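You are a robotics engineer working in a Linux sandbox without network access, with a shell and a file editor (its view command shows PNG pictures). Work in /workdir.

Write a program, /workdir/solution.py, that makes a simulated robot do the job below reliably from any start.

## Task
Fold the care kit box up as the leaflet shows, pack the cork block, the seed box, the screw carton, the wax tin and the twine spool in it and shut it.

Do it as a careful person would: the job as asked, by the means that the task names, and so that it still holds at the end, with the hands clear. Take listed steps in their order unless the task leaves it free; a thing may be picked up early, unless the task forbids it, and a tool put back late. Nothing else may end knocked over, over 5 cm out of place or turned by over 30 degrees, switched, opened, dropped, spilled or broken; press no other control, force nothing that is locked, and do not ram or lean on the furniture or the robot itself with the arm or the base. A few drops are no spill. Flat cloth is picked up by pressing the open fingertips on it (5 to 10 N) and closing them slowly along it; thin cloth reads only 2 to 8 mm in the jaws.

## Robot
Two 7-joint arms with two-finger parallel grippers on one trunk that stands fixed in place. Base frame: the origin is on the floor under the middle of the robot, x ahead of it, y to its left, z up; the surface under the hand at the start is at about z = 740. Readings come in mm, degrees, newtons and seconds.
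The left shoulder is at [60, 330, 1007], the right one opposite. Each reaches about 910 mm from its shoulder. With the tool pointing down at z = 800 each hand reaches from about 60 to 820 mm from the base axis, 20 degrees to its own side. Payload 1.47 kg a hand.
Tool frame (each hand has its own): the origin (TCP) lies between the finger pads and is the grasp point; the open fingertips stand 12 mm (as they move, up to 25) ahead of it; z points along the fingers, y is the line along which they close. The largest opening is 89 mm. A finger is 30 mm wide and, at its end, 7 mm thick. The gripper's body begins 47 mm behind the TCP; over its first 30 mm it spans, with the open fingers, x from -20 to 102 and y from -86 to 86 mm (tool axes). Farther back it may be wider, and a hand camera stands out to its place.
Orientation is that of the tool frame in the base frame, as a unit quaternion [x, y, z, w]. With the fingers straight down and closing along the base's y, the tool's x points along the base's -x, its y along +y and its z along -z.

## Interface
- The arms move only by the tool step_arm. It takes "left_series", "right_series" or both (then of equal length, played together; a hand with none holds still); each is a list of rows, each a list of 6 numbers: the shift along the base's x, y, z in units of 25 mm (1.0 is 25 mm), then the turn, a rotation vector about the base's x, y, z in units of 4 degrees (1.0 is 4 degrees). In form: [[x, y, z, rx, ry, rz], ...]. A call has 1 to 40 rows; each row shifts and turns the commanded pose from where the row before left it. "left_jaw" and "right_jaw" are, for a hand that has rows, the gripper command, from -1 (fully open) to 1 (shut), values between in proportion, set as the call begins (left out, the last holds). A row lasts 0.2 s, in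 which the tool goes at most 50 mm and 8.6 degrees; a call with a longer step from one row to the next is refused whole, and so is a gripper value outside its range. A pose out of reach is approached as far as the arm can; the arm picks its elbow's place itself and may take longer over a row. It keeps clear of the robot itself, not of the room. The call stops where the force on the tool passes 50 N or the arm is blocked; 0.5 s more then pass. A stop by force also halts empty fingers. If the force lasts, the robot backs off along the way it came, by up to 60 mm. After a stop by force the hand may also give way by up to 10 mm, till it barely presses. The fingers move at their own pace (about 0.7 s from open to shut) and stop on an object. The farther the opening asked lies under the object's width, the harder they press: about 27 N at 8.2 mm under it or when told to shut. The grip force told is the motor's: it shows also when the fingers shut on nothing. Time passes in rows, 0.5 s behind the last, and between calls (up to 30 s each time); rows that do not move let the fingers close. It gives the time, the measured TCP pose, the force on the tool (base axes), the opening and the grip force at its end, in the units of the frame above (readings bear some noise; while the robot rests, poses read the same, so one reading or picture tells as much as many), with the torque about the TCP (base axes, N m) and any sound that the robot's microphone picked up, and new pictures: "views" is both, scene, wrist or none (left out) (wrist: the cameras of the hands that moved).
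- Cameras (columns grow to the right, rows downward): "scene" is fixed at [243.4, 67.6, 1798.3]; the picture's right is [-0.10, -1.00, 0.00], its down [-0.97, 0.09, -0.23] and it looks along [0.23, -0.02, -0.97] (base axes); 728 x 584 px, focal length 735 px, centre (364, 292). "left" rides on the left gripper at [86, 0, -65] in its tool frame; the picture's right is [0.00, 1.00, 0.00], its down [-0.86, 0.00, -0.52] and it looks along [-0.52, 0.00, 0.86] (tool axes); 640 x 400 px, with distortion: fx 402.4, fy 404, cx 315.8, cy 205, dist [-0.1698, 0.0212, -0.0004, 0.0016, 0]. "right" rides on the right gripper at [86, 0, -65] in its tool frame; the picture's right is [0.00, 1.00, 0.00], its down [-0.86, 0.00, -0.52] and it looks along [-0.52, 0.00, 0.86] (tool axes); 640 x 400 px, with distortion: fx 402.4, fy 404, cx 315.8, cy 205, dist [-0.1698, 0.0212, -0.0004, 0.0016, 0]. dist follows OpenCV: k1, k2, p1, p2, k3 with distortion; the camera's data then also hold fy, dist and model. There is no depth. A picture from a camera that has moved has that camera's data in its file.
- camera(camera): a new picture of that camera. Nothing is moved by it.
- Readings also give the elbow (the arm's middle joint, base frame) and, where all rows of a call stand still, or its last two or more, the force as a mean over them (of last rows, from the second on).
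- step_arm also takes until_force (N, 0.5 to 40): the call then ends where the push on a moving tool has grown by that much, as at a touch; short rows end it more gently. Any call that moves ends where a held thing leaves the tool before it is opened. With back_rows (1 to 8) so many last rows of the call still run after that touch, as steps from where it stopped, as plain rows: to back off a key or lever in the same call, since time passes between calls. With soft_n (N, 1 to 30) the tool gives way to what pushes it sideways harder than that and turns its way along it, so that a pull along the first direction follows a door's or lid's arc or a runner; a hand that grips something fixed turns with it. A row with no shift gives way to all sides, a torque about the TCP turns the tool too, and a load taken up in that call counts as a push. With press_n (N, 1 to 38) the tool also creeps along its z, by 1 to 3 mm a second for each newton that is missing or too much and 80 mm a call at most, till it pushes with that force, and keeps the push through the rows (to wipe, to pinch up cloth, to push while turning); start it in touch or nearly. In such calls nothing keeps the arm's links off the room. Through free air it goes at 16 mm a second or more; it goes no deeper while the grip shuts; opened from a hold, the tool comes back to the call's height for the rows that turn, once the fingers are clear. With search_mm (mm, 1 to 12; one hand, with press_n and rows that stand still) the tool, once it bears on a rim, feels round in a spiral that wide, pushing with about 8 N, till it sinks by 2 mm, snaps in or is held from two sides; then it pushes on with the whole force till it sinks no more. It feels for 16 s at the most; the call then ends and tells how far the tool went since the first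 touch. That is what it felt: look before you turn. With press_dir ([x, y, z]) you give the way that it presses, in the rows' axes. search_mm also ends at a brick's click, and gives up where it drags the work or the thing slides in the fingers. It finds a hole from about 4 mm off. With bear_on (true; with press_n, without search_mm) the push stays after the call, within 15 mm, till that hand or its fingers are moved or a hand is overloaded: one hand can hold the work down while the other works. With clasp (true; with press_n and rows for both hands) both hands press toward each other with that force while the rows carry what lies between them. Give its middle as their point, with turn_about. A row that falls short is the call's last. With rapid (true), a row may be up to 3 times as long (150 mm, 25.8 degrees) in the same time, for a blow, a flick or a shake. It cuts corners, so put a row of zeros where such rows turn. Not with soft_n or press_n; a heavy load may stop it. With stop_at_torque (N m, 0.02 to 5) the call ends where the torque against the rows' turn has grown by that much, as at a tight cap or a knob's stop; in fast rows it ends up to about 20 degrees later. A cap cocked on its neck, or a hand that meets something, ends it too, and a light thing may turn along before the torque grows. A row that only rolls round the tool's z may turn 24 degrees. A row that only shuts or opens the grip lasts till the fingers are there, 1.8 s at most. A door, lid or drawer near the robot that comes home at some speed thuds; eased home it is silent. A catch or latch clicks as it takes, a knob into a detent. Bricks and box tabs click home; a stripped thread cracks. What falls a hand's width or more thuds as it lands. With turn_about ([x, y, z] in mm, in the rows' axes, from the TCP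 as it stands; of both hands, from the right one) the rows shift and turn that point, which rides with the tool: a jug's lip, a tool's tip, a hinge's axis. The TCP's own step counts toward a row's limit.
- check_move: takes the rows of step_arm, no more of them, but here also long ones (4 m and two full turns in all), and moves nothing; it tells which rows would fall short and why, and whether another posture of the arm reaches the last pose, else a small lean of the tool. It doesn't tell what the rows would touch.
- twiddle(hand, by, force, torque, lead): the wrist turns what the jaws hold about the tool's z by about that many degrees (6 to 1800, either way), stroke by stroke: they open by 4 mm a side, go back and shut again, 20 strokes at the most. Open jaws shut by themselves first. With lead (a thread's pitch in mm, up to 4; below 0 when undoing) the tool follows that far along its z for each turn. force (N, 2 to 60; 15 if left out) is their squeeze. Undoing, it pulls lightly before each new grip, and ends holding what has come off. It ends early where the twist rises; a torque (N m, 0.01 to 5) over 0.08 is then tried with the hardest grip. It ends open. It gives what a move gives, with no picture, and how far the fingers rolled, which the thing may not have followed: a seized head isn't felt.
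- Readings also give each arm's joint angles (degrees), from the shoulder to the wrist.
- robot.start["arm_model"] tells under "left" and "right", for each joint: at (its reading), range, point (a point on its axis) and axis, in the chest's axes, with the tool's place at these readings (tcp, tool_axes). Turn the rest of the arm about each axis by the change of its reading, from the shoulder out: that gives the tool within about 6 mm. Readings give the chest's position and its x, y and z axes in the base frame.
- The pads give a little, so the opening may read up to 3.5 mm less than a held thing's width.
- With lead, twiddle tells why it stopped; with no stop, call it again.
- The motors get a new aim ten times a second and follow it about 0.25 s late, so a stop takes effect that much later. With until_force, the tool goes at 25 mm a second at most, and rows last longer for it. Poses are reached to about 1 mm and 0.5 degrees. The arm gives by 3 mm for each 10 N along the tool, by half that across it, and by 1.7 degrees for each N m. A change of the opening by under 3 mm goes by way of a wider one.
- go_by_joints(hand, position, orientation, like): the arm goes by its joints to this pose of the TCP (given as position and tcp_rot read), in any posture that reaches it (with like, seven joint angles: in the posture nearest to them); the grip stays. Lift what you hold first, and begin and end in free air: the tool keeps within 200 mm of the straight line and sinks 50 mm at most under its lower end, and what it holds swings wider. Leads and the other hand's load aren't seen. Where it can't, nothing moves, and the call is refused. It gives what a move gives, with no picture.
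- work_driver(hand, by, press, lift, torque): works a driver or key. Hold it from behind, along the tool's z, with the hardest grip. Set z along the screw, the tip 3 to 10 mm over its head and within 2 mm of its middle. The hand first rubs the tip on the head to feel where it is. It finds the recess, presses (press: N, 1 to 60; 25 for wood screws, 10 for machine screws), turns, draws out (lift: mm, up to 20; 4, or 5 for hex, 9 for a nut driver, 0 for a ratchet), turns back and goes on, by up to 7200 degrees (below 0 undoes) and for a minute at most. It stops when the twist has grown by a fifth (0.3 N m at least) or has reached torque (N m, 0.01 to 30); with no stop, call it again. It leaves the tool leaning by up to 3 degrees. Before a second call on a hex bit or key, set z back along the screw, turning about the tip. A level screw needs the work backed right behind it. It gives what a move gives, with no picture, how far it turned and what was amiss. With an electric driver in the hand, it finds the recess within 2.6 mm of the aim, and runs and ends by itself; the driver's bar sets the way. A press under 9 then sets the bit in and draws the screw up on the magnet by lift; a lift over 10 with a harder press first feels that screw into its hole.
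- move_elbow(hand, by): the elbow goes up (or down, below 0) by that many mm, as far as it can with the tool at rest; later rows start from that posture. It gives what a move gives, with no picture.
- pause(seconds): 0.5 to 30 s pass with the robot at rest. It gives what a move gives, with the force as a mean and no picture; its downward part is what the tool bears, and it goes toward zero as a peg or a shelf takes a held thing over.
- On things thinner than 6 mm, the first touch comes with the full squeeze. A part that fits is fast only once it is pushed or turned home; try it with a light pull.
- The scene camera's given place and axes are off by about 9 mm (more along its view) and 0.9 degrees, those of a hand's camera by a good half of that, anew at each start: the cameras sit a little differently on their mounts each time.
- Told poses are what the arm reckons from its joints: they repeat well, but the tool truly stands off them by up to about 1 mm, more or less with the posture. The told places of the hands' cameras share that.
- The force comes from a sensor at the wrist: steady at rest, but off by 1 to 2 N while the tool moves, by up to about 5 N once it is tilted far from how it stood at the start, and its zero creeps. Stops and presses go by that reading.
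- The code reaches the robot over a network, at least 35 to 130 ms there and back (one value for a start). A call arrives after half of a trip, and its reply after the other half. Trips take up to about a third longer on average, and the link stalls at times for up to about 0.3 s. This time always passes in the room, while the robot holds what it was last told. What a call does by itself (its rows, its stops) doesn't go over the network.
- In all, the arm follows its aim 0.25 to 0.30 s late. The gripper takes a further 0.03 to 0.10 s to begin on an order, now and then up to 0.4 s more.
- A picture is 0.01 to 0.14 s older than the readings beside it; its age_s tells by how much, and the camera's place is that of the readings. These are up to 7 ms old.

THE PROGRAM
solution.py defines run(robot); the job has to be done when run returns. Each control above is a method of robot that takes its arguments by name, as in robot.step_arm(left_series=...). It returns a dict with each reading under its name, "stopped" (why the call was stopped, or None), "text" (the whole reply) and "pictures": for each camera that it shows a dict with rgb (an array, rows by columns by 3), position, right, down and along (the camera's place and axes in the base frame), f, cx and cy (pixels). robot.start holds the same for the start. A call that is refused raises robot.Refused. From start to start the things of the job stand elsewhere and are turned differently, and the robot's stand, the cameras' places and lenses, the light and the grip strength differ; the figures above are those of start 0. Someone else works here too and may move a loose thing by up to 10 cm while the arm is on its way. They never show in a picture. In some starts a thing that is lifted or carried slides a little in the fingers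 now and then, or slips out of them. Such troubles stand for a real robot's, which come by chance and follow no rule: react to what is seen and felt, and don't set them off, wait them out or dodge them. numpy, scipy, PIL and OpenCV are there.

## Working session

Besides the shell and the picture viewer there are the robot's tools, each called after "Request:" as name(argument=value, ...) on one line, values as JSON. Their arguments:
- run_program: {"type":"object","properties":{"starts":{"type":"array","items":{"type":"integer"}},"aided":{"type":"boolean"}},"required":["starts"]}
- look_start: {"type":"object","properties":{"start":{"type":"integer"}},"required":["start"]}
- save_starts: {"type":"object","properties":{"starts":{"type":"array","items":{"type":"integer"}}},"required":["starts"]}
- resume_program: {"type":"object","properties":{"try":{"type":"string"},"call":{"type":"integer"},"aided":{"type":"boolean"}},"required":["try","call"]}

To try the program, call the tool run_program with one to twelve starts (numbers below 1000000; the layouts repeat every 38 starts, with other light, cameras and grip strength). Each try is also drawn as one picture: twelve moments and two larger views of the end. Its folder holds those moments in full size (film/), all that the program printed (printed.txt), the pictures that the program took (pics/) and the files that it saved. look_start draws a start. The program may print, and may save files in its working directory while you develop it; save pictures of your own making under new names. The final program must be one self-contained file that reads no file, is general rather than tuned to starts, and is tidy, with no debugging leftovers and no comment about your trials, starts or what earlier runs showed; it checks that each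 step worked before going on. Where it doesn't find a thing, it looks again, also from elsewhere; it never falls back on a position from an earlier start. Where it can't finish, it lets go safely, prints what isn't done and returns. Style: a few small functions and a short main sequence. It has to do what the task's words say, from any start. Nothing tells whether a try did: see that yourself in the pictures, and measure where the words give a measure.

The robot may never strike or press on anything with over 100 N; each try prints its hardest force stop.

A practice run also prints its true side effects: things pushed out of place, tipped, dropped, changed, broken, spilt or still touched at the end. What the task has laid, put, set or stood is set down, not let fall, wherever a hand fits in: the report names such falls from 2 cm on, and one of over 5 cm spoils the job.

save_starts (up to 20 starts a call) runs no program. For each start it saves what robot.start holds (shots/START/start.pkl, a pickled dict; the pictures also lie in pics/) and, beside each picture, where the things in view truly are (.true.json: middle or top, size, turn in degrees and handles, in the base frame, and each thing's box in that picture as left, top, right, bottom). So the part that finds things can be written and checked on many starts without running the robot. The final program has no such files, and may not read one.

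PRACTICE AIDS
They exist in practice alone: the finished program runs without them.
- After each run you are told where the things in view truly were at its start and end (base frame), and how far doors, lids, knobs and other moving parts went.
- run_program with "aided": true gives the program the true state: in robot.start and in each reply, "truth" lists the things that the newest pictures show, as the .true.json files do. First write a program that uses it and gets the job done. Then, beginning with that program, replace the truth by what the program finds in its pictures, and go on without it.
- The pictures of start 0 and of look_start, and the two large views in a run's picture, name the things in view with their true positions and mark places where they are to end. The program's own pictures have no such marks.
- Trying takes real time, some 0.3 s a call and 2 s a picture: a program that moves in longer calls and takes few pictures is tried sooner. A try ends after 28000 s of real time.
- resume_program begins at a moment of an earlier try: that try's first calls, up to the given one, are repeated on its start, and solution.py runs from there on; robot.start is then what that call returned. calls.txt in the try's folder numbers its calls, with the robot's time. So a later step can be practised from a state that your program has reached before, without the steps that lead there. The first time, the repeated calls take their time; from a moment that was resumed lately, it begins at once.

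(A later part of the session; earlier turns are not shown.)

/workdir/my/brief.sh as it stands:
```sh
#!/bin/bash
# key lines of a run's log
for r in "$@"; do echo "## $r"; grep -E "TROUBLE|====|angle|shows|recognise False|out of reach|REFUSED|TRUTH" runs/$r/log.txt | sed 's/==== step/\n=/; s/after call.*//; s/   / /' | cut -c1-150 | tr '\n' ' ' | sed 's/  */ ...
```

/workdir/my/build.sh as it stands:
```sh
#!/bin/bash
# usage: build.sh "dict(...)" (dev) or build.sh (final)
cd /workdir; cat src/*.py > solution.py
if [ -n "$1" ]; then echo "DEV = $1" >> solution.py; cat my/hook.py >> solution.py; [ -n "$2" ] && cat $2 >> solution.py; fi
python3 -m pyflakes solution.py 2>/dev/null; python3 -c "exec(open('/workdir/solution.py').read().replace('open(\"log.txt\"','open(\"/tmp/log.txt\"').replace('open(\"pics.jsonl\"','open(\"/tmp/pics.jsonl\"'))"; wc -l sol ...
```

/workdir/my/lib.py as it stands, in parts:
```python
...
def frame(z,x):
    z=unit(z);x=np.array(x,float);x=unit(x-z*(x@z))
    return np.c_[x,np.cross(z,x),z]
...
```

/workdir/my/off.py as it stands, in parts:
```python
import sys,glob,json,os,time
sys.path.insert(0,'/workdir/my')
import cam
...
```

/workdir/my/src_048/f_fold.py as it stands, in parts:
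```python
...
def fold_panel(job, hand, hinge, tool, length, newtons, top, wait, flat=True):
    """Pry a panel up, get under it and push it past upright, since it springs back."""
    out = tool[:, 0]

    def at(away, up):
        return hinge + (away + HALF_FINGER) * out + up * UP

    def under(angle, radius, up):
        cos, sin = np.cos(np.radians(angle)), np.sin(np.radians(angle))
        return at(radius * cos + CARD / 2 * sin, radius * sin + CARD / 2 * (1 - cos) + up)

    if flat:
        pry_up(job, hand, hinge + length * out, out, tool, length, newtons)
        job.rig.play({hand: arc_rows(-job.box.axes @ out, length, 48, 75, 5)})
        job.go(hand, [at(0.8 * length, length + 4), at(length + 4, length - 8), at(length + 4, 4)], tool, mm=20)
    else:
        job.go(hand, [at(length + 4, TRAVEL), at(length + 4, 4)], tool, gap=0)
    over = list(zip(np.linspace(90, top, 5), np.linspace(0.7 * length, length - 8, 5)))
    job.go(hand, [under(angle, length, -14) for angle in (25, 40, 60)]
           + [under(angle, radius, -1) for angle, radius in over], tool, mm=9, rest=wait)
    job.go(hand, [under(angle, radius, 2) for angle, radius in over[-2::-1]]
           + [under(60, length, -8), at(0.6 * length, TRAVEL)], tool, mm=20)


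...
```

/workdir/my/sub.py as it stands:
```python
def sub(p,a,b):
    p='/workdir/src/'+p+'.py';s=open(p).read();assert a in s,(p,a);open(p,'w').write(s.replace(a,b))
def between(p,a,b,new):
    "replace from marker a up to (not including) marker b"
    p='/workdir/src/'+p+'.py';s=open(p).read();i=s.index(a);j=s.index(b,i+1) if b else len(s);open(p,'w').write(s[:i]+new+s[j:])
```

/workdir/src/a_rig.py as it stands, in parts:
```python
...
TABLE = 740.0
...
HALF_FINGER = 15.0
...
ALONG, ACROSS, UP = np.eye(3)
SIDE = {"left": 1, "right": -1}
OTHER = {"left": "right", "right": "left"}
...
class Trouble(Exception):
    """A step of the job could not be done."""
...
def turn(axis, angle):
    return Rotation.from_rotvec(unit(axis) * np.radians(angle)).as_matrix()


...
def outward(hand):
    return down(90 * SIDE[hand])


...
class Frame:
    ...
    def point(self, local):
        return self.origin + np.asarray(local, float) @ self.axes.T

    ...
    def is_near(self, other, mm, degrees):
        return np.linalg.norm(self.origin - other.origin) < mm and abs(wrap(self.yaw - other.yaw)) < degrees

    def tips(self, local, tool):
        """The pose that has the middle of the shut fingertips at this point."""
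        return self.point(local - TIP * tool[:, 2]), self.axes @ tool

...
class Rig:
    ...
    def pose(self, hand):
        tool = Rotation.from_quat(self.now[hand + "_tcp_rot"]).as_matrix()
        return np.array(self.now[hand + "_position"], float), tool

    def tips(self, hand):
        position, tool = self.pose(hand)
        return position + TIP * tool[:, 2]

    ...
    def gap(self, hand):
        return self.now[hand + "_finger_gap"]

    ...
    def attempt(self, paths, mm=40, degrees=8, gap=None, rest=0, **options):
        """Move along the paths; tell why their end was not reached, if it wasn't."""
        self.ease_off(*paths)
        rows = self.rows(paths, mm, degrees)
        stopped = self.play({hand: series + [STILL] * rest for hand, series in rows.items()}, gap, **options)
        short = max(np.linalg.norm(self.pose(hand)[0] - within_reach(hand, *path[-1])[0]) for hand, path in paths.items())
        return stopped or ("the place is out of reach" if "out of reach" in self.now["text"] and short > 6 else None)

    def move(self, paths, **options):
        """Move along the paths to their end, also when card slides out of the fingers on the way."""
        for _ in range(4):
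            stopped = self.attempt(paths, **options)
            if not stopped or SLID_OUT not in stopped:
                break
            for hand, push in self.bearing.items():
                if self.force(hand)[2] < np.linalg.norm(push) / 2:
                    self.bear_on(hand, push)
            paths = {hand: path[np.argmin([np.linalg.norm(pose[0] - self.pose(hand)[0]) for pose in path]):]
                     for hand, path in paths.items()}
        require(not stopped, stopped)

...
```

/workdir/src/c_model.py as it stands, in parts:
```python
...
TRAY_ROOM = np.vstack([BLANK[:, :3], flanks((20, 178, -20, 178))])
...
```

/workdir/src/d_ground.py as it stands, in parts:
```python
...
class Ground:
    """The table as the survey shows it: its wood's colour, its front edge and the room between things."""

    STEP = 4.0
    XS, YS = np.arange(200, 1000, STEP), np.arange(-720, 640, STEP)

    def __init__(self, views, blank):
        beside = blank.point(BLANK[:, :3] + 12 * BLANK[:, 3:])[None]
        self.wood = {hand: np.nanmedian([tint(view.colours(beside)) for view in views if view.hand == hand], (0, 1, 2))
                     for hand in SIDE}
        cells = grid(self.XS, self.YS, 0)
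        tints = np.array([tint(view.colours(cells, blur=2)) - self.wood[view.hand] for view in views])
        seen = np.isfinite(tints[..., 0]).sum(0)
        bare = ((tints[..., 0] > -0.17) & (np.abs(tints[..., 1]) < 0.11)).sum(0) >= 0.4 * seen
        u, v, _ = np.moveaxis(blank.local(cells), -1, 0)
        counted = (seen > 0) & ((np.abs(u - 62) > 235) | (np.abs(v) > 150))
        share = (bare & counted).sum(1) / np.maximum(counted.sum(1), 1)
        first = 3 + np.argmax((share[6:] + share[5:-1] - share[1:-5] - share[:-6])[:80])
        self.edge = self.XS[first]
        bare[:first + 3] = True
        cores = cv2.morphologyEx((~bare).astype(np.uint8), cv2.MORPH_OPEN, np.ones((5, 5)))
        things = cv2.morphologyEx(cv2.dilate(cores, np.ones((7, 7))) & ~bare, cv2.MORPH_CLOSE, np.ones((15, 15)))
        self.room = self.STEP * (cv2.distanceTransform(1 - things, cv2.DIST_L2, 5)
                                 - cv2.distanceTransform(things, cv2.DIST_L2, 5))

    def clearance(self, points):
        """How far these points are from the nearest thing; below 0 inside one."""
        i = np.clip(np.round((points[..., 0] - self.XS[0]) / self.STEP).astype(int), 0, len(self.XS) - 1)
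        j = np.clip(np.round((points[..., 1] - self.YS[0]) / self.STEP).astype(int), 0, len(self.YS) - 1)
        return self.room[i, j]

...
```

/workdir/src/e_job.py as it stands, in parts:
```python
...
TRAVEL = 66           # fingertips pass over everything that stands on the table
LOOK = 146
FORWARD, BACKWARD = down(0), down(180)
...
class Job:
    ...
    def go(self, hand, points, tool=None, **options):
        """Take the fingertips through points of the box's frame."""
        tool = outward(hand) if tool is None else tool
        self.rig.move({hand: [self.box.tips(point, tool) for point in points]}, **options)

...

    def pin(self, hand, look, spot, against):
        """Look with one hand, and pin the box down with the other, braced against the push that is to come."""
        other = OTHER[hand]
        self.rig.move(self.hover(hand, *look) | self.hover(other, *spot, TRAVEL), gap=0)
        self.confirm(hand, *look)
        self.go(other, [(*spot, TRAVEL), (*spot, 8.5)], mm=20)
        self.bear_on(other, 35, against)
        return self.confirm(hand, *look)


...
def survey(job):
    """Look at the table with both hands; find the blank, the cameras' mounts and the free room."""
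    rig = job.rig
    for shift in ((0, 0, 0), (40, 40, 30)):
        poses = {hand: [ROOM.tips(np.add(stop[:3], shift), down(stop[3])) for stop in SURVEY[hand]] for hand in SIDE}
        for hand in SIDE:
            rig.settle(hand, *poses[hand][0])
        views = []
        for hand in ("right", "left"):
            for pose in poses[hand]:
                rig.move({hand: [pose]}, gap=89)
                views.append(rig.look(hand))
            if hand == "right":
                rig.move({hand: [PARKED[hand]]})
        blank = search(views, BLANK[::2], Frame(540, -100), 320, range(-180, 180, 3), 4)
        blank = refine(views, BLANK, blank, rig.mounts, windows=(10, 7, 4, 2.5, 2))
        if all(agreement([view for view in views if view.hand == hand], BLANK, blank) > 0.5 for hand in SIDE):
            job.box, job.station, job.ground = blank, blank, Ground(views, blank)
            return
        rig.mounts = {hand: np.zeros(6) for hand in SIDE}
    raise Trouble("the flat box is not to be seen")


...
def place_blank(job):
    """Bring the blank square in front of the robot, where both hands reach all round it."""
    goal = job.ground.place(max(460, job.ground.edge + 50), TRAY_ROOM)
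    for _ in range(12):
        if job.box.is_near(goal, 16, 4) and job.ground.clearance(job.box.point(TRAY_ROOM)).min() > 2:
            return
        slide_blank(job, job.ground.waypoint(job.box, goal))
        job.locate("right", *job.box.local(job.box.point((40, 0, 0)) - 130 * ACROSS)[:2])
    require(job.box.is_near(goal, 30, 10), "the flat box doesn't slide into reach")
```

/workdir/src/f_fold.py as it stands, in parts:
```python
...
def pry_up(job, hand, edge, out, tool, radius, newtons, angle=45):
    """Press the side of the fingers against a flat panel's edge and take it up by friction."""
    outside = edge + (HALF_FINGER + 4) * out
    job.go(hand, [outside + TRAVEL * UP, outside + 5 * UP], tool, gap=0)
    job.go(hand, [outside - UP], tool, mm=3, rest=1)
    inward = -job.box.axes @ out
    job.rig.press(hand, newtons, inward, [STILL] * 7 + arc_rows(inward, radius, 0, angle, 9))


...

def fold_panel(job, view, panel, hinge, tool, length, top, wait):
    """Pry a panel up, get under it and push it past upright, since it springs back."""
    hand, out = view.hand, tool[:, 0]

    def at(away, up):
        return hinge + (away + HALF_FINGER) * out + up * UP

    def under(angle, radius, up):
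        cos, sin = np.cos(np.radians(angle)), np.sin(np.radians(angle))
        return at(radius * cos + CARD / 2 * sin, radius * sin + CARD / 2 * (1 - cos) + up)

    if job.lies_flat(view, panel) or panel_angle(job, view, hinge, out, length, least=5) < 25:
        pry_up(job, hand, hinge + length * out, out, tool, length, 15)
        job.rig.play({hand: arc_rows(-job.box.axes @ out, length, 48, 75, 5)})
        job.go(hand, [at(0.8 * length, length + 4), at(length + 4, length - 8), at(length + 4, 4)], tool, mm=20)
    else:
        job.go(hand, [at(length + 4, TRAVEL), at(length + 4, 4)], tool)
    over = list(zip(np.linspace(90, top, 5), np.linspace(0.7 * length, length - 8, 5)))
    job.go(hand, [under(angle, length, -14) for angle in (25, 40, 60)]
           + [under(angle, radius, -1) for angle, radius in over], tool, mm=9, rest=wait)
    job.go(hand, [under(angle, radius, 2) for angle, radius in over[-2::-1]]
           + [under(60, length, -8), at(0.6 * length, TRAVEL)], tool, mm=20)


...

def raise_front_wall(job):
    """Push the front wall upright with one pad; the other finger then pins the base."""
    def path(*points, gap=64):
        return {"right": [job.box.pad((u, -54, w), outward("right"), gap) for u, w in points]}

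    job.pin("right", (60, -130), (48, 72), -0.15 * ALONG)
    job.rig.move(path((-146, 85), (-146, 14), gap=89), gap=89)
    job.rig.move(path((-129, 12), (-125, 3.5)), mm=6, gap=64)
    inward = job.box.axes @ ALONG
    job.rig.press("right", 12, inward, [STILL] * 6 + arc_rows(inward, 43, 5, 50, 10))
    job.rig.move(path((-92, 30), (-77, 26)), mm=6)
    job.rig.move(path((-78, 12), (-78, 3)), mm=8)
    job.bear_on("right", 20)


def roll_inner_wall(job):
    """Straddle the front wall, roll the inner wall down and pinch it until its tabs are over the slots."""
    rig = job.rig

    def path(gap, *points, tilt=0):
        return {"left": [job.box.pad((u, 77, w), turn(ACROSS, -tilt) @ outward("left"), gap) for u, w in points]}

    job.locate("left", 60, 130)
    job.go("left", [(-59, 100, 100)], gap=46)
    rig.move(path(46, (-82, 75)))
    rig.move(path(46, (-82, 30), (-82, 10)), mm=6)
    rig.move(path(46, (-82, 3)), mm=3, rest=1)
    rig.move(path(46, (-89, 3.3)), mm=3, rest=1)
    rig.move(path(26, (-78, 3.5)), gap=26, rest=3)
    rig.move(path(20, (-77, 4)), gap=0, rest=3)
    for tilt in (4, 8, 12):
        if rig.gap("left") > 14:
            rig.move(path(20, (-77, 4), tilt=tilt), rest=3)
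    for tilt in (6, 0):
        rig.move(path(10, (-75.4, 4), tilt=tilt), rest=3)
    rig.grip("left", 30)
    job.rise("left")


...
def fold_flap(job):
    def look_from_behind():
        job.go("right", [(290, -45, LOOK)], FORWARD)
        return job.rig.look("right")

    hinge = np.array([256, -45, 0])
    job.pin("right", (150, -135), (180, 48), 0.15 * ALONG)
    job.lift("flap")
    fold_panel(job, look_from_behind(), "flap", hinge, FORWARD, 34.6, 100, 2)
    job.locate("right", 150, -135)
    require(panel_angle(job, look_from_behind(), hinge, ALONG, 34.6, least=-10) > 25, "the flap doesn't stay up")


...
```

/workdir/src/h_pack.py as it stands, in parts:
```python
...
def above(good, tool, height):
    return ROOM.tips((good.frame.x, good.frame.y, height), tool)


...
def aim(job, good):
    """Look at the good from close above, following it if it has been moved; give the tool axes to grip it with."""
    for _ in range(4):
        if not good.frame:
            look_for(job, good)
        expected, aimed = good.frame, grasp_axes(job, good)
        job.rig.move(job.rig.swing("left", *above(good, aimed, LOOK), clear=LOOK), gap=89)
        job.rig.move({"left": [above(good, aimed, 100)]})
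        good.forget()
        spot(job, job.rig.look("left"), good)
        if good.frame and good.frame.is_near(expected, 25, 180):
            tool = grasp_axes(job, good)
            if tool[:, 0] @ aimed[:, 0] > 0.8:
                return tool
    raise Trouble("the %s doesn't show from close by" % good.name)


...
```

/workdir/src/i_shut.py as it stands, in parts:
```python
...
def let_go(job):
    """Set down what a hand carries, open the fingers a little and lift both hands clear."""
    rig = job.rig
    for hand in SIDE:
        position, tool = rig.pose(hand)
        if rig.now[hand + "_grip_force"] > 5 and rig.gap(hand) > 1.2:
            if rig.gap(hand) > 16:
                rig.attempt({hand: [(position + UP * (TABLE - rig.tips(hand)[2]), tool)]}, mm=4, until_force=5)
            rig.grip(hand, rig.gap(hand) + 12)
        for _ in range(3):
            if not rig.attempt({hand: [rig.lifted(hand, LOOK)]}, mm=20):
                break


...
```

```bash
cd /workdir && python3 - <<'E'
import sys; sys.path.insert(0,'/workdir/my')
from sub import *
sub('d_ground','''    STEP = 4.0
''','''    STEP = 4.0
    RIM = 8.0         # of a thing, that may pass for wood
''')
sub('d_ground','''                                 - cv2.distanceTransform(things, cv2.DIST_L2, 5))
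''','''                                 - cv2.distanceTransform(things, cv2.DIST_L2, 5)) - self.RIM

    def block(self, point):
        """Note that a finger has met a thing here."""
        distance = np.hypot(self.XS[:, None] - point[0], self.YS[None, :] - point[1])
        self.room = np.minimum(self.room, distance - HALF_FINGER - self.RIM)
''')
sub('e_job','''        if job.box.is_near(goal, 16, 4) and job.ground.clearance(job.box.point(TRAY_ROOM)).min() > 2:''',
'''        room = [job.ground.clearance(frame.point(TRAY_ROOM)).min() for frame in (job.box, goal)]
        if job.box.is_near(goal, 16, 4) and room[0] > min(0, room[1] - 8):''')
between('f_fold','    job.go(hand, [outside + TRAVEL * UP, outside + 5 * UP]','    inward = -job.box','''    job.go(hand, [outside + TRAVEL * UP, outside + 18 * UP], tool, gap=0)
    job.rig.attempt({hand: [job.box.tips(outside - UP, tool)]}, mm=4, rest=1, until_force=7)
    if job.rig.tips(hand)[2] > TABLE + 5:
        job.ground.block(job.rig.tips(hand))
        job.placing = None
        raise Trouble("a thing lies beside the box")
''')
sub('e_job','''    def pin(self, hand, look, spot, against):''','''    def pin(self, hand, look, spot, against, lean=0):''')
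sub('e_job','''        self.go(other, [(*spot, TRAVEL), (*spot, 8.5)], mm=20)
''','''        self.go(other, [(*spot, TRAVEL), (*spot, 8.5)], turn(ACROSS, -lean) @ outward(other), mm=20)
''')
sub('f_fold','''        job.go("right", [(290, -45, LOOK)], FORWARD)''','''        job.go("right", [(290, -20, LOOK)], FORWARD)''')
sub('f_fold','''np.array([256, -45, 0])
    job.pin("right", (150, -135), (180, 48), 0.15 * ALONG)''','''np.array([256, -20, 0])
    job.pin("right", (150, -135), (180, 25), 0.15 * ALONG, lean=20)''')
sub('f_fold','def fold_panel(job, view, panel, hinge, tool, length, top, wait):','def fold_panel(job, view, panel, hinge, tool, length, top, wait, newtons=15):')
sub('f_fold','out, tool, length, 15)','out, tool, length, newtons)')
sub('f_fold','FORWARD, 34.6, 100, 2)','FORWARD, 34.6, 100, 2, newtons=18)')
sub('i_shut','''    for hand in SIDE:
        position, tool = rig.pose(hand)
        if rig.now''','''    pinning = next(iter(rig.bearing), "left")
    for hand in (OTHER[pinning], pinning):
        position, tool = rig.pose(hand)
        if rig.now''')
sub('i_shut','''        if rig.now[hand + "_grip_force"] > 5 and rig.gap(hand) > 1.2:''','''        if hand not in rig.bearing and rig.now[hand + "_grip_force"] > 5 and rig.gap(hand) > 1.2:''')
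sub('i_shut','lift both hands clear."""','lift both hands clear, the pinning one last."""')
sub('h_pack','''    for _ in range(4):
        if not good.frame:''','''    for height in (100, 100, 140, 180):
        if not good.frame:''')
sub('h_pack','above(good, aimed, 100)','above(good, aimed, height)')
E
my/build.sh "dict(tries=3)"
```

```text
1406 solution.py
```

Request:
run_program(starts=[0,8,11,17])

```text
start 0: the program ran to its end; ended at 658 s after 352 calls; force stops 0; side effects: none; picture: runs/053_start0/film.png
truly, at the start (base frame, mm): care kit box middle [555.0, -219.0, 741.0], turned -88.0 degrees; cork block middle [543.0, 144.0, 763.0], turned -122.0 degrees; care kit box inside top [557.0, -219.0, 743.0], turned -88.0 degrees; seed box middle [644.0, 132.0, 762.0], turned -121.0 degrees; screw carton middle [587.0, 54.0, 765.0], turned -130.0 degrees; wax tin middle [496.0, 235.0, 763.0], turned -125.0 degrees; twine spool middle [441.0, 156.0, 767.0], turned -125.0 degrees; care kit box wall top middle [435.0, -224.0, 741.0], turned to -0.0 degrees (shut 90.0, open 0.0); care kit box inner wall middle [410.0, -225.0, 741.0], turned to 0.0 degrees (shut 90.0, open 0.0); care kit box front wall middle [460.0, -223.0, 741.0], turned to -0.0 degrees (shut 90.0, open 0.0); care kit box left front ear middle [453.0, -100.0, 741.0], turned to -0.0 degrees (shut 90.0, open 0.0); care kit box left side middle [550.0, -96.0, 741.0], turned to 0.0 degrees (shut 90.0, open 0.0); care kit box right front ear middle [463.0, -346.0, 741.0], turned to -0.0 degrees (shut 90.0, open 0.0); goods board middle [541.0, 145.0, 746.0], turned -125.0 degrees; care kit box right side middle [560.0, -342.0, 741.0], turned to 0.0 degrees (shut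 90.0, open 0.0); care kit box back wall middle [651.0, -215.0, 741.0], turned to -0.0 degrees (shut 90.0, open 0.0)
truly, at the end (base frame, mm): care kit box middle [471.0, -173.0, 741.0], turned -90.0 degrees; cork block middle [450.0, -115.0, 754.0], turned -180.0 degrees; care kit box inside top [473.0, -173.0, 743.0], turned -90.0 degrees; seed box middle [451.0, -226.0, 753.0], turned -180.0 degrees; screw carton middle [448.0, -170.0, 756.0], turned -180.0 degrees; wax tin middle [511.0, -184.0, 754.0], turned -164.0 degrees; twine spool middle [513.0, -117.0, 758.0], turned -154.0 degrees; care kit box right lid wing middle [475.0, -270.0, 766.0], turned to 87.9 degrees (shut 90.0, open 0.0); care kit box right side middle [472.0, -274.0, 763.0], turned to 89.2 degrees (shut 90.0, open 0.0); care kit box right back ear middle [542.0, -250.0, 763.0], turned to 89.5 degrees (shut 90.0, open 0.0); care kit box lid middle [477.0, -173.0, 783.0], turned to 92.1 degrees (shut 90.0, open 0.0); care kit box wall top middle [400.0, -173.0, 785.0], turned to 86.4 degrees (shut 90.0, open 0.0); care kit box lid flap middle [408.0, -173.0, 764.0], turned to 88.0 degrees (shut 90.0, open 0.0); care kit box inner wall middle [404.0, -173.0, 764.0], turned to 92.7 degrees (shut 90.0, open 0.0); care kit box back wall middle [545.0, -172.0, 763.0], turned to 89.4 degrees (shut 90.0, open 0.0); care kit box front wall middle [397.0, -173.0, 763.0], turned to 89.3 degrees (shut 90.0, open 0.0)
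truly, parts that move: care kit box wall top turns from 90 (shut) to 0 (open) degrees: -0 at the start, -0 to 130.4 on the way, 86.4 at the end; care kit box inner wall turns from 90 (shut) to 0 (open) degrees: 0 at the start, 0 to 107.6 on the way, 92.7 at the end; care kit box front wall turns from 90 (shut) to 0 (open) degrees: -0 at the start, -0 to 90.5 on the way, 89.3 at the end; care kit box left front ear turns from 90 (shut) to 0 (open) degrees: -0 at the start, -24.8 to 149.5 on the way, 89.5 at the end; care kit box left side turns from 90 (shut) to 0 (open) degrees: 0 at the start, -0.1 to 145 on the way, 88.9 at the end; care kit box right front ear turns from 90 (shut) to 0 (open) degrees: -0 at the start, -23.4 to 149.5 on the way, 89.5 at the end; care kit box right side turns from 90 (shut) to 0 (open) degrees: 0 at the start, 0 to 144.4 on the way, 89.2 at the end; care kit box back wall turns from 90 (shut) to 0 (open) degrees: -0 at the start, -0.2 to 90.6 on the way, 89.4 at the end
The box is folded, packed and shut.

start 8: the program ran to its end; ended at 741 s after 381 calls; force stops 0; side effects: none; picture: runs/053_start8/film.png
truly, at the start (base frame, mm): care kit box middle [580.0, -281.0, 741.0], turned -91.0 degrees; cork block middle [577.0, 128.0, 763.0], turned 19.0 degrees; care kit box inside top [582.0, -281.0, 743.0], turned -91.0 degrees; seed box middle [506.0, 202.0, 762.0], turned 20.0 degrees; screw carton middle [599.0, 226.0, 765.0], turned 11.0 degrees; wax tin middle [555.0, 28.0, 763.0], turned 16.0 degrees; twine spool middle [647.0, 54.0, 767.0], turned 16.0 degrees; goods board middle [577.0, 126.0, 746.0], turned 16.0 degrees; care kit box inner wall middle [435.0, -278.0, 741.0], turned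 to -0.0 degrees (shut 90.0, open 0.0); care kit box wall top middle [460.0, -278.0, 741.0], turned to -0.0 degrees (shut 90.0, open 0.0); care kit box left front ear middle [486.0, -156.0, 741.0], turned to -0.0 degrees (shut 90.0, open 0.0); care kit box front wall middle [485.0, -279.0, 741.0], turned to -0.0 degrees (shut 90.0, open 0.0); care kit box left side middle [584.0, -158.0, 741.0], turned to 0.0 degrees (shut 90.0, open 0.0); care kit box right front ear middle [479.0, -402.0, 741.0], turned to -0.0 degrees (shut 90.0, open 0.0); care kit box right side middle [577.0, -405.0, 741.0], turned to 0.0 degrees (shut 90.0, open 0.0); care kit box left back ear middle [679.0, -161.0, 741.0], turned to 0.0 degrees (shut 90.0, open 0.0)
truly, at the end (base frame, mm): care kit box middle [495.0, -221.0, 741.0], turned -90.0 degrees; cork block middle [474.0, -163.0, 754.0], turned 0.0 degrees; care kit box inside top [496.0, -221.0, 743.0], turned -90.0 degrees; seed box middle [473.0, -275.0, 753.0], turned 0.0 degrees; screw carton middle [470.0, -220.0, 756.0], turned 0.0 degrees; wax tin middle [534.0, -232.0, 754.0], turned -8.0 degrees; twine spool middle [538.0, -165.0, 758.0], turned -14.0 degrees; care kit box right lid wing middle [497.0, -318.0, 767.0], turned to 87.8 degrees (shut 90.0, open 0.0); care kit box right side middle [494.0, -322.0, 763.0], turned to 89.2 degrees (shut 90.0, open 0.0); care kit box right back ear middle [565.0, -298.0, 763.0], turned to 89.5 degrees (shut 90.0, open 0.0); care kit box lid middle [500.0, -221.0, 783.0], turned to 91.7 degrees (shut 90.0, open 0.0); care kit box wall top middle [424.0, -220.0, 785.0], turned to 85.2 degrees (shut 90.0, open 0.0); care kit box lid flap middle [431.0, -220.0, 764.0], turned to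 88.5 degrees (shut 90.0, open 0.0); care kit box inner wall middle [427.0, -220.0, 764.0], turned to 93.8 degrees (shut 90.0, open 0.0); care kit box back wall middle [569.0, -221.0, 763.0], turned to 89.5 degrees (shut 90.0, open 0.0); care kit box front wall middle [420.0, -220.0, 763.0], turned to 89.3 degrees (shut 90.0, open 0.0)
truly, parts that move: care kit box inner wall turns from 90 (shut) to 0 (open) degrees: -0 at the start, -0 to 108.7 on the way, 93.8 at the end; care kit box wall top turns from 90 (shut) to 0 (open) degrees: -0 at the start, -0 to 128.2 on the way, 85.2 at the end; care kit box left front ear turns from 90 (shut) to 0 (open) degrees: -0 at the start, -25.4 to 146.6 on the way, 89.5 at the end; care kit box front wall turns from 90 (shut) to 0 (open) degrees: -0 at the start, -0.1 to 90.6 on the way, 89.3 at the end; care kit box left side turns from 90 (shut) to 0 (open) degrees: 0 at the start, -0.1 to 145.1 on the way, 88.8 at the end; care kit box right front ear turns from 90 (shut) to 0 (open) degrees: -0 at the start, -25.4 to 148.2 on the way, 89.5 at the end; care kit box right side turns from 90 (shut) to 0 (open) degrees: 0 at the start, 0 to 145.2 on the way, 89.2 at the end; care kit box left back ear turns from 90 (shut) to 0 (open) degrees: 0 at the start, -25.3 to 150.2 on the way, 89.5 at the end
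The box is folded, packed and shut.

start 11: the program ran to its end; ended at 820 s after 447 calls; force stops 0; side effects: none; picture: runs/053_start11/film.png
truly, at the start (base frame, mm): care kit box middle [580.0, -138.0, 741.0], turned -131.0 degrees; cork block middle [524.0, 199.0, 763.0], turned -161.0 degrees; care kit box inside top [582.0, -139.0, 743.0], turned -131.0 degrees; seed box middle [595.0, 125.0, 762.0], turned -160.0 degrees; screw carton middle [502.0, 101.0, 765.0], turned -169.0 degrees; wax tin middle [545.0, 298.0, 763.0], turned -164.0 degrees; twine spool middle [453.0, 272.0, 767.0], turned -164.0 degrees; care kit box right front ear middle [426.0, -166.0, 741.0], turned to -0.0 degrees (shut 90.0, open 0.0); care kit box wall top middle [489.0, -59.0, 741.0], turned to -0.0 degrees (shut 90.0, open 0.0); care kit box front wall middle [508.0, -75.0, 741.0], turned to -0.0 degrees (shut 90.0, open 0.0); care kit box inner wall middle [471.0, -43.0, 741.0], turned to 0.0 degrees (shut 90.0, open 0.0); goods board middle [523.0, 200.0, 746.0], turned -164.0 degrees; care kit box right side middle [500.0, -231.0, 741.0], turned to 0.0 degrees (shut 90.0, open 0.0); care kit box left front ear middle [587.0, 19.0, 741.0], turned to -0.0 degrees (shut 90.0, open 0.0); care kit box right back ear middle [572.0, -293.0, 741.0], turned to 0.0 degrees (shut 90.0, open 0.0); care kit box back wall middle [653.0, -200.0, 741.0], turned to -0.0 degrees (shut 90.0, open 0.0)
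truly, at the end (base frame, mm): care kit box middle [471.0, -141.0, 741.0], turned -90.0 degrees; cork block middle [447.0, -83.0, 754.0], turned -179.0 degrees; care kit box inside top [473.0, -141.0, 743.0], turned -90.0 degrees; seed box middle [450.0, -196.0, 753.0], turned -179.0 degrees; screw carton middle [450.0, -140.0, 756.0], turned -180.0 degrees; wax tin middle [509.0, -153.0, 754.0], turned 146.0 degrees; twine spool middle [511.0, -85.0, 758.0], turned 147.0 degrees; care kit box right lid wing middle [474.0, -238.0, 767.0], turned to 88.3 degrees (shut 90.0, open 0.0); care kit box right side middle [471.0, -243.0, 763.0], turned to 89.1 degrees (shut 90.0, open 0.0); care kit box right back ear middle [542.0, -218.0, 763.0], turned to 89.5 degrees (shut 90.0, open 0.0); care kit box lid middle [477.0, -141.0, 783.0], turned to 91.5 degrees (shut 90.0, open 0.0); care kit box wall top middle [400.0, -141.0, 785.0], turned to 85.0 degrees (shut 90.0, open 0.0); care kit box lid flap middle [408.0, -141.0, 765.0], turned to 88.6 degrees (shut 90.0, open 0.0); care kit box inner wall middle [404.0, -141.0, 764.0], turned to 94.0 degrees (shut 90.0, open 0.0); care kit box back wall middle [546.0, -141.0, 763.0], turned to 89.4 degrees (shut 90.0, open 0.0); care kit box front wall middle [397.0, -141.0, 763.0], turned to 89.3 degrees (shut 90.0, open 0.0)
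truly, parts that move: care kit box right front ear turns from 90 (shut) to 0 (open) degrees: -0 at the start, -24 to 147.7 on the way, 89.5 at the end; care kit box wall top turns from 90 (shut) to 0 (open) degrees: -0 at the start, -0.2 to 128.2 on the way, 85 at the end; care kit box front wall turns from 90 (shut) to 0 (open) degrees: -0 at the start, -0.1 to 91.1 on the way, 89.3 at the end; care kit box inner wall turns from 90 (shut) to 0 (open) degrees: 0 at the start, 0 to 109.2 on the way, 94 at the end; care kit box right side turns from 90 (shut) to 0 (open) degrees: 0 at the start, 0 to 144.7 on the way, 89.1 at the end; care kit box left front ear turns from 90 (shut) to 0 (open) degrees: -0 at the start, -20.1 to 149.1 on the way, 89.5 at the end; care kit box right back ear turns from 90 (shut) to 0 (open) degrees: 0 at the start, -24 to 149.8 on the way, 89.5 at the end; care kit box back wall turns from 90 (shut) to 0 (open) degrees: -0 at the start, -0.2 to 90.6 on the way, 89.4 at the end
The box is folded, packed and shut.

start 17: the program ran to its end; ended at 708 s after 377 calls; force stops 0; side effects: none; picture: runs/053_start17/film.png
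truly, at the start (base frame, mm): care kit box middle [418.0, -76.0, 741.0], turned -123.0 degrees; cork block middle [460.0, 306.0, 763.0], turned -156.0 degrees; care kit box inside top [420.0, -77.0, 743.0], turned -123.0 degrees; seed box middle [537.0, 238.0, 762.0], turned -155.0 degrees; screw carton middle [446.0, 206.0, 765.0], turned -164.0 degrees; wax tin middle [473.0, 407.0, 763.0], turned -159.0 degrees; twine spool middle [384.0, 373.0, 767.0], turned -159.0 degrees; goods board middle [460.0, 308.0, 746.0], turned -159.0 degrees; care kit box front wall middle [338.0, -24.0, 741.0], turned to -0.0 degrees (shut 90.0, open 0.0); care kit box wall top middle [317.0, -10.0, 741.0], turned to -0.0 degrees (shut 90.0, open 0.0); care kit box inner wall middle [297.0, 3.0, 741.0], turned to -0.0 degrees (shut 90.0, open 0.0); care kit box left side middle [486.0, 27.0, 741.0], turned to 0.0 degrees (shut 90.0, open 0.0); care kit box right side middle [351.0, -179.0, 741.0], turned to 0.0 degrees (shut 90.0, open 0.0); care kit box back wall middle [498.0, -129.0, 741.0], turned to -0.0 degrees (shut 90.0, open 0.0); care kit box left front ear middle [404.0, 80.0, 741.0], turned to -0.0 degrees (shut 90.0, open 0.0); care kit box right front ear middle [269.0, -126.0, 741.0], turned to -0.0 degrees (shut 90.0, open 0.0)
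truly, at the end (base frame, mm): care kit box middle [471.0, -138.0, 741.0], turned -90.0 degrees; cork block middle [448.0, -82.0, 754.0], turned -178.0 degrees; care kit box inside top [473.0, -138.0, 743.0], turned -90.0 degrees; seed box middle [453.0, -196.0, 753.0], turned -178.0 degrees; screw carton middle [449.0, -139.0, 756.0], turned -178.0 degrees; wax tin middle [513.0, -151.0, 754.0], turned 156.0 degrees; twine spool middle [513.0, -83.0, 758.0], turned 143.0 degrees; care kit box right lid wing middle [475.0, -235.0, 767.0], turned to 89.0 degrees (shut 90.0, open 0.0); care kit box right side middle [472.0, -240.0, 763.0], turned to 89.1 degrees (shut 90.0, open 0.0); care kit box right back ear middle [543.0, -215.0, 763.0], turned to 89.5 degrees (shut 90.0, open 0.0); care kit box lid middle [476.0, -138.0, 784.0], turned to 90.7 degrees (shut 90.0, open 0.0); care kit box wall top middle [400.0, -139.0, 785.0], turned to 85.3 degrees (shut 90.0, open 0.0); care kit box lid flap middle [408.0, -139.0, 766.0], turned to 89.5 degrees (shut 90.0, open 0.0); care kit box inner wall middle [404.0, -139.0, 764.0], turned to 93.7 degrees (shut 90.0, open 0.0); care kit box front wall middle [397.0, -139.0, 763.0], turned to 89.3 degrees (shut 90.0, open 0.0); care kit box back wall middle [546.0, -138.0, 763.0], turned to 89.9 degrees (shut 90.0, open 0.0)
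truly, parts that move: care kit box front wall turns from 90 (shut) to 0 (open) degrees: -0 at the start, -0 to 90.6 on the way, 89.3 at the end; care kit box wall top turns from 90 (shut) to 0 (open) degrees: -0 at the start, -0 to 126.7 on the way, 85.3 at the end; care kit box inner wall turns from 90 (shut) to 0 (open) degrees: -0 at the start, -0 to 108.8 on the way, 93.7 at the end; care kit box left side turns from 90 (shut) to 0 (open) degrees: 0 at the start, 0 to 143 on the way, 88.8 at the end; care kit box right side turns from 90 (shut) to 0 (open) degrees: 0 at the start, 0 to 144.7 on the way, 89.1 at the end; care kit box back wall turns from 90 (shut) to 0 (open) degrees: -0 at the start, -0.2 to 90.6 on the way, 89.9 at the end; care kit box left front ear turns from 90 (shut) to 0 (open) degrees: -0 at the start, -19.4 to 146.2 on the way, 89.5 at the end; care kit box right front ear turns from 90 (shut) to 0 (open) degrees: -0 at the start, -24.2 to 150.8 on the way, 89.5 at the end
The box is folded, packed and shut.
```

```bash
cd /workdir; cp -r src my/src_053; my/brief.sh 053_start0 053_start8 053_start11 053_start17 | sed 's/shows True [0-9/]* //g' | cut -c1-420; grep -h "press<pry_up" runs/053*/log.txt | grep -E "\[(2[5-9][0-9]|3)" | cut -c1-130
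```

```text
## 053_start0

0 finding the flat box
1 folding the right side angle 82
2 folding the left side angle 82
3 folding the left ears shows True 5/5
4 folding the right ears shows True 5/5
5 creasing the front wall shows False 7/17
6 locking the front wall shows True 26/26
7 folding the right wing angle 85
8 folding the flap angle 50
9 folding the left wing angle 86
10 raising the back wall shows False 1/5
11 packing the cork block
12 packing the seed box
13 packing the screw carton
14 packing the wax tin
15 packing the twine spool
16 shutting the lid angle 92 
## 053_start8

0 finding the flat box
1 folding the right side angle 83
2 folding the left side angle 85
3 folding the left ears shows True 5/5
4 folding the right ears shows True 5/5
5 creasing the front wall shows False 0/17
6 locking the front wall shows True 26/26
7 folding the right wing angle 85
8 folding the flap angle 49
9 folding the left wing angle 86
10 raising the back wall shows False 1/5
11 packing the cork block
12 packing the seed box
13 packing the screw carton
14 packing the wax tin
15 packing the twine spool
16 shutting the lid angle 91 
## 053_start11

0 finding the flat box
1 folding the right side angle 83
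2 folding the left side angle 83
3 folding the left ears shows True 5/5
4 folding the right ears shows True 5/5
5 creasing the front wall shows False 4/17
6 locking the front wall shows False 5/26 TROUBLE Trouble("the tabs don't lock") lock_front_wall shows False 12/26 TROUBLE Trouble("the tabs don't lock") lock_front_wall shows True 24/26
7 folding the right wing angle 86
8 folding the flap angle 52
9 folding the left wing angle 86
10 raising the back wall shows False 1/5
11 packing the cork block
12 packing the seed box
13 packing the screw carton
14 packing the wax tin
15 packing the twine spool
16 shutting the lid angle 91 
## 053_start17

0 finding the flat box
1 folding the right side angle 82
2 folding the left side angle 81
3 folding the left ears shows True 5/5
4 folding the right ears shows True 5/5
5 creasing the front wall shows False 3/17
6 locking the front wall shows True 26/26
7 folding the right wing angle 86
8 folding the flap angle 51
9 folding the left wing angle 83
10 raising the back wall shows False 1/5
11 packing the cork block
12 packing the seed box
13 packing the screw carton
14 packing the wax tin TROUBLE Trouble('the wax tin is not in the hand') pick<pack
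15 packing the twine spool
16 shutting the lid angle 90 
187 t325 press<pry_up<fold_panel R [290.6 -21.3  29.8] F[9.3 0.4 5.1] g0.0
279 t486 press<pry_up<fold_panel R [291.8 -20.4  28.6] F[ 9.6 -0.5  4.8] g0.0
193 t347 press<pry_up<fold_panel R [289.9 -21.   30. ] F[8.7 0.4 4.5] g0.0
216 t399 press<pry_up<fold_panel R [287.9 -21.5  30.3] F[ 8.7 -1.1  5.4] g0.0
```

View /workdir/runs/053_start11/film.png

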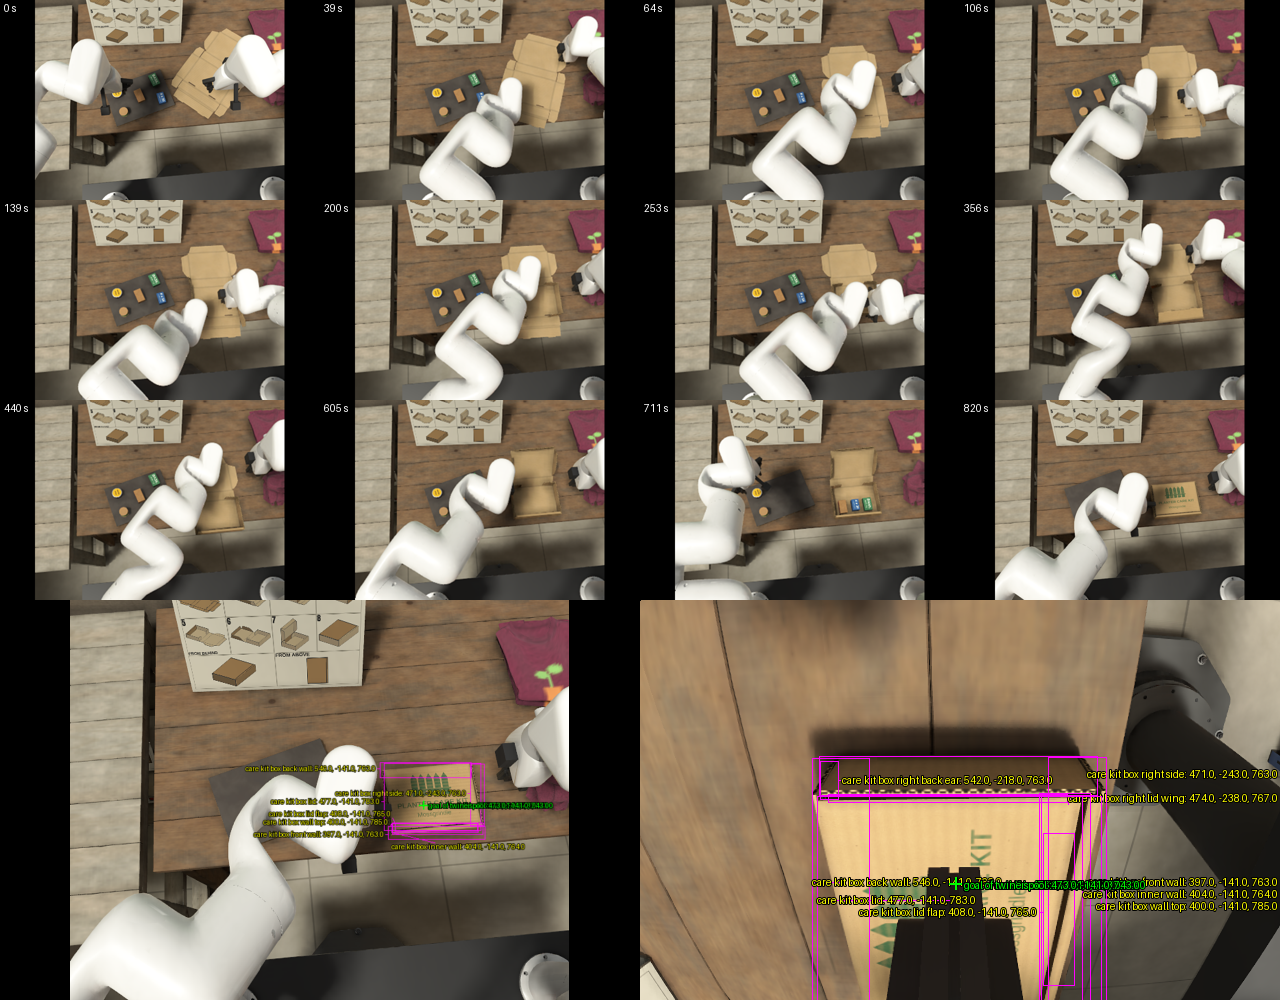

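```bash
cd /workdir && awk '/==== step 6/,/==== step 7/' runs/053_start11/log.txt | sed 's/<lock_front_wall//; s/raise_front_wall/rfw/; s/roll_inner_wall/riw/; s/look<locate//' | grep -vE "pin|let_go|confirm<|recognise" | cut -c1-190 | head -76; awk '/==== step 14/,/==== step 15/' runs/053_start17/log.txt | cut -c1-170 | sed -n '7,26p'
```

```text
==== step 6 locking the front wall after call 119 t 223.4 03:36:44
123 <confirm PIC right None 
125 t231 press<bear_on<bear_on L [46.2 73.5  2.6] F[ 0.6  2.2 38.1] g0.0
127 <confirm PIC right None 
128 t234 rfw R [-102.5  -52.9    2.4] F[-0.2 -0.  -0.8] g88.4
129 t236 rfw R [-92.2 -54.8  -1.7] F[-1.9  0.1  2.6] g63.6
130 t239 press<rfw R [-69.3 -57.5  24.6] F[-8.7 -3.3  2. ] g65.6
131 t241 rfw R [-41.1 -51.5  22.6] F[-4.3 -0.4  2. ] g65.3
132 t243 rfw R [-43.3 -53.9   2.4] F[-2.9 -1.2  8. ] g66.8
133 t245 press<bear_on<bear_on R [-42.3 -53.7  -4. ] F[-2.5 -2.9 20.5] g68.9
134 t246 ease_off<locate<riw L [43.9 73.3  3.7] F[0.1 0.3 0.2] g0.0
135 t248 locate<riw L [ 59.9 129.8 146.5] F[0.1 0.1 0. ] g0.0
136 <riw PIC left None 
137 t249 riw L [-58.2 100.5  99.7] F[ 0.1  0.3 -0.1] g45.6
138 t250 riw L [-57.8  76.7  73. ] F[0.  0.1 0.1] g45.6
139 t253 riw L [-64.2  74.5  28.8] F[-5.8  3.   7.4] g50.0 R [-44.1 -52.3  -4.2] F[ 2.  -1.7 20.4] g66.8 !! stopped in row 12 (right hand): the held thing left the tool; the commanded pose i
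140 t254 riw L [-60.1  75.4  28.1] F[1.5 1.2 1.3] g46.1 R [-44.4 -52.2  -4.2] F[ 1.7 -2.6 20.3] g66.5 !! stopped in row 2 (left hand): the held thing left the tool; the commanded pose is now
141 t256 riw L [-59.1  75.    9.1] F[ 2.1 -0.7  2.3] g46.1
142 t257 riw L [-58.6  77.    2.1] F[ 1.8 -0.2  4.6] g46.4
143 t258 riw L [-61.3  77.5   1.7] F[ 7.4 -1.5  2.6] g47.3
144 t260 riw L [-66.5  77.9   3.5] F[5.2 1.  4.5] g29.9
145 t262 riw L [-67.3  78.3   3.4] F[4.2 2.1 3.9] g28.4
146 t263 riw L [-68.3  78.    4. ] F[3.3 3.  3.8] g25.2
147 t264 riw L [-68.3  78.    4.7] F[2.2 4.7 3.4] g24.5
148 t266 riw L [-68.1  77.9   5.6] F[2.3 4.6 1.7] g24.0
149 t267 riw L [-68.   77.6   6. ] F[3.1 5.9 3.4] g23.6
150 t269 riw L [-68.1  77.2   7.4] F[ 2.9 10.4  8.2] g23.1
151 t271 grip<riw L [-67.4  77.    7.9] F[ 1.5 -0.1  1.3] g29.9
152 t272 rise<riw L [-73.8  71.7  63. ] F[0.  0.3 0.3] g29.6
153 t273 ease_off R [-46.1 -52.    1.7] F[ 0.3 -0.  -0.1] g62.4 !! stopped in row 3 (right hand): the held thing left the tool; the commanded pose is now the measured one
154 t274 lock_front_wall R [-52.8 -54.6  69.9] F[ 0.1 -0.  -0.5] g64.4
155 t277 lock_front_wall L [ -0.3 190.  146.5] F[0.  0.  0.1] g29.6 R [  60.1 -130.2  145.4] F[ 0.   0.  -0.6] g64.4
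156 t279 locate R [  59.4 -129.4  146.3] F[ 0.   0.  -0.6] g0.0
157  PIC right None 
   shows False 5/26
TROUBLE Trouble("the tabs don't lock") lock_front_wall
162 <confirm PIC right None 
164 t288 press<bear_on<bear_on L [46.9 73.   2.3] F[ 1.5  3.1 38.3] g0.0
166 <confirm PIC right None 
167 t292 rfw R [-100.9  -54.8    1.7] F[ 0.3  0.1 -0.5] g88.4
168 t294 rfw R [-92.  -53.6  -1.4] F[-0.6 -0.4  1. ] g63.6
169 t297 press<rfw R [-38.9 -55.5  24.7] F[-5.1 -1.2 -3.8] g64.4
170 t299 rfw R [-42.2 -51.6  23.7] F[-2.7  0.   1. ] g64.4
171 t301 rfw R [-45.6 -54.2  -1.5] F[-2.6  0.1  2.3] g64.4
172 t303 press<bear_on<bear_on R [-43.1 -54.3  -4.5] F[-1.6 -1.5 21.9] g67.7
173 t305 ease_off<locate<riw L [45.5 72.9  3.3] F[-0.7  0.4  1.4] g0.0
174 t307 locate<riw L [ 59.5 129.9 144.8] F[-0.2  0.  -0.3] g0.0
175 <riw PIC left None 
176 t309 riw L [-58.6 100.5 100.2] F[ 0.6  0.3 -0.1] g46.1
177 t309 riw L [-58.6  76.4  73.2] F[ 0.1  0.5 -0.6] g46.1
178 t312 riw L [-55.4  76.6  44.5] F[-2.1  3.2  8.1] g47.3 R [-48.7 -51.7  -4.5] F[-1.3 -2.  22.3] g67.7 !! stopped in row 11 (right hand): the held thing left the tool; the commanded pose i
179 t313 riw L [-55.8  76.5  45.4] F[-0.8  1.8  5.7] g46.4 R [-48.9 -51.6  -4.7] F[-2.  -1.4 22.4] g68.0 !! stopped in row 4 (right hand): the held thing left the tool; the commanded pose is
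180 t315 riw L [-55.9  76.4  44.6] F[-2.4  3.2  8.8] g48.5 R [-48.7 -51.7  -4.5] F[-1.  -1.2 21.6] g67.2 !! stopped in row 5 (right hand): the held thing left the tool; the commanded pose is
181 t317 riw L [-62.6  74.5   7.3] F[-7.1  1.8  6.6] g51.7
182 t319 riw L [-58.1  76.3   2.9] F[-6.3  0.4  8.9] g52.4
183 t321 riw L [-59.7  76.1   3. ] F[ 1.6 -1.9  7.9] g52.0
184 t322 riw L [-64.5  77.2   3.5] F[ 3.4 -2.6  6.2] g50.8
185 t324 riw L [-66.5  77.5   3.6] F[ 4.1 -2.   6.1] g50.8
186 t325 riw L [-68.1  78.3   3.3] F[ 2.9 -0.7  3.7] g47.9
187 t326 riw L [-68.2  78.1   4.7] F[ 3.1 -0.8  2.3] g45.2
188 t328 riw L [-67.2  78.    6.6] F[3.1 1.4 3.7] g41.1
189 t329 riw L [-68.9  77.7   7.6] F[1.5 5.2 9.6] g44.0
190 t331 riw L [-70.6  77.1   7.6] F[-2.4  8.5 16.2] g47.3
191 t338 grip<riw L [-70.6  77.1  10.1] F[-2.3  2.8  5.3] g44.9
192 t339 rise<riw L [-72.7  76.2  43.3] F[0.2 0.4 5.3] g30.8 R [-51.9 -51.3  -5.9] F[-5.3  0.2 22.3] g68.3 !! stopped in row 2 (left hand): the held thing left the tool; the commanded pose i
193 t340 rise<riw L [-71.3  78.3  62.2] F[-0.1  0.4 -0.1] g29.6
194 t342 ease_off R [-48.5 -51.7   1.2] F[-0.1  0.  -0.6] g63.6 !! stopped in row 3 (right hand): the held thing left the tool; the commanded pose is now the measured one
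195 t343 lock_front_wall R [-52.5 -54.7  68.9] F[ 0.2 -0.1 -1. ] g63.6
196 t346 lock_front_wall L [ -0.9 189.3 145.9] F[-0.1  0.2  0. ] g29.6 R [  59.5 -129.2  146.2] F[ 0.   0.  -0.7] g63.6
197 t347 locate R [  60.5 -130.   146.4] F[ 0.1 -0.  -0.8] g0.0
198  PIC right None 
   shows False 12/26
TROUBLE Trouble("the tabs don't lock") lock_front_wall
201 t353 slide_blank<place_blank L [197.8 114.3   6.8] F[0.4 0.2 0.2] g0.0 R [ 197.2 -115.     6.2] F[-0.1  0.  -0.6] g0.0
202 t356 slide_blank<place_blank L [159.2  99.8   3.2] F[ 5.8  2.7 13.5] g0.0 R [ 140.2 -127.     2.3] F[ 6.3  0.8 13.2] g0.0
203 t358 rise<slide_blank<place_blank L [198.2 114.5  52.5] F[ 0.2  0.3 -0.1] g0.0 R [ 197.9 -113.9   49.9] F[ 0.   0.4 -0.8] g0.0
312 t571 aim<pick<pack L [  7.  546.7 146.3] F[-0.5  0.1 -0.1] g88.7
313 t572 aim<pick<pack L [  7.3 544.9  99.5] F[-0.2  0.   0.1] g88.7
314 t573 look<aim<pick L [  7.4 544.3  99.6] F[-0.2  0.4 -0.1] g88.7
315 look<aim<pick PIC left None 
   spot wax tin True q1.01 [473.5 405.  740. ] 12.0
316 t574 pick<pack L [ 10.6 544.9  58.4] F[-0.3  0.   0.3] g63.6
317 t577 pick<pack L [ 11.5 543.7  13.8] F[-0.6 -0.1 -0.1] g63.6
318 t579 grip<pick<pack L [ 11.8 543.1  13.8] F[-0.6  0.2 -0.2] g0.0
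TROUBLE Trouble('the wax tin is not in the hand') pick<pack
319 t580 let_go<let_go R [  20.7 -280.7  145.5] F[-0.2  0.3  0.3] g0.0
320 t582 let_go<let_go L [ 11.7 543.9 146.2] F[-0.5 -0.5 -0.3] g0.0 j3=-56
321 t584 pack L [-20.1 189.2 146.3] F[-0.3 -0.3  0. ] g0.0
322 t586 locate<confirm<pack R [  19.8 -129.5  145.7] F[0.1 0.5 0.6] g0.0
323 look<locate<confirm PIC right None 
   recognise True 470.9 -139.3 1.0 agree 1.00
324 t588 pack R [  20.6 -281.1  147.1] F[0.2 0.4 0.5] g0.0
325 t591 look_for<aim<pick L [-36.2 290.1 230.1] F[-0.3  0.3 -0.1] g88.7
326 t592 look<look_for<aim L [-35.9 289.8 230. ] F[-0.5 -0.1  0.1] g88.7
327 look<look_for<aim PIC left None 
   spot wax tin True q1.03 [428.5 371.  740. ] 12.0
```

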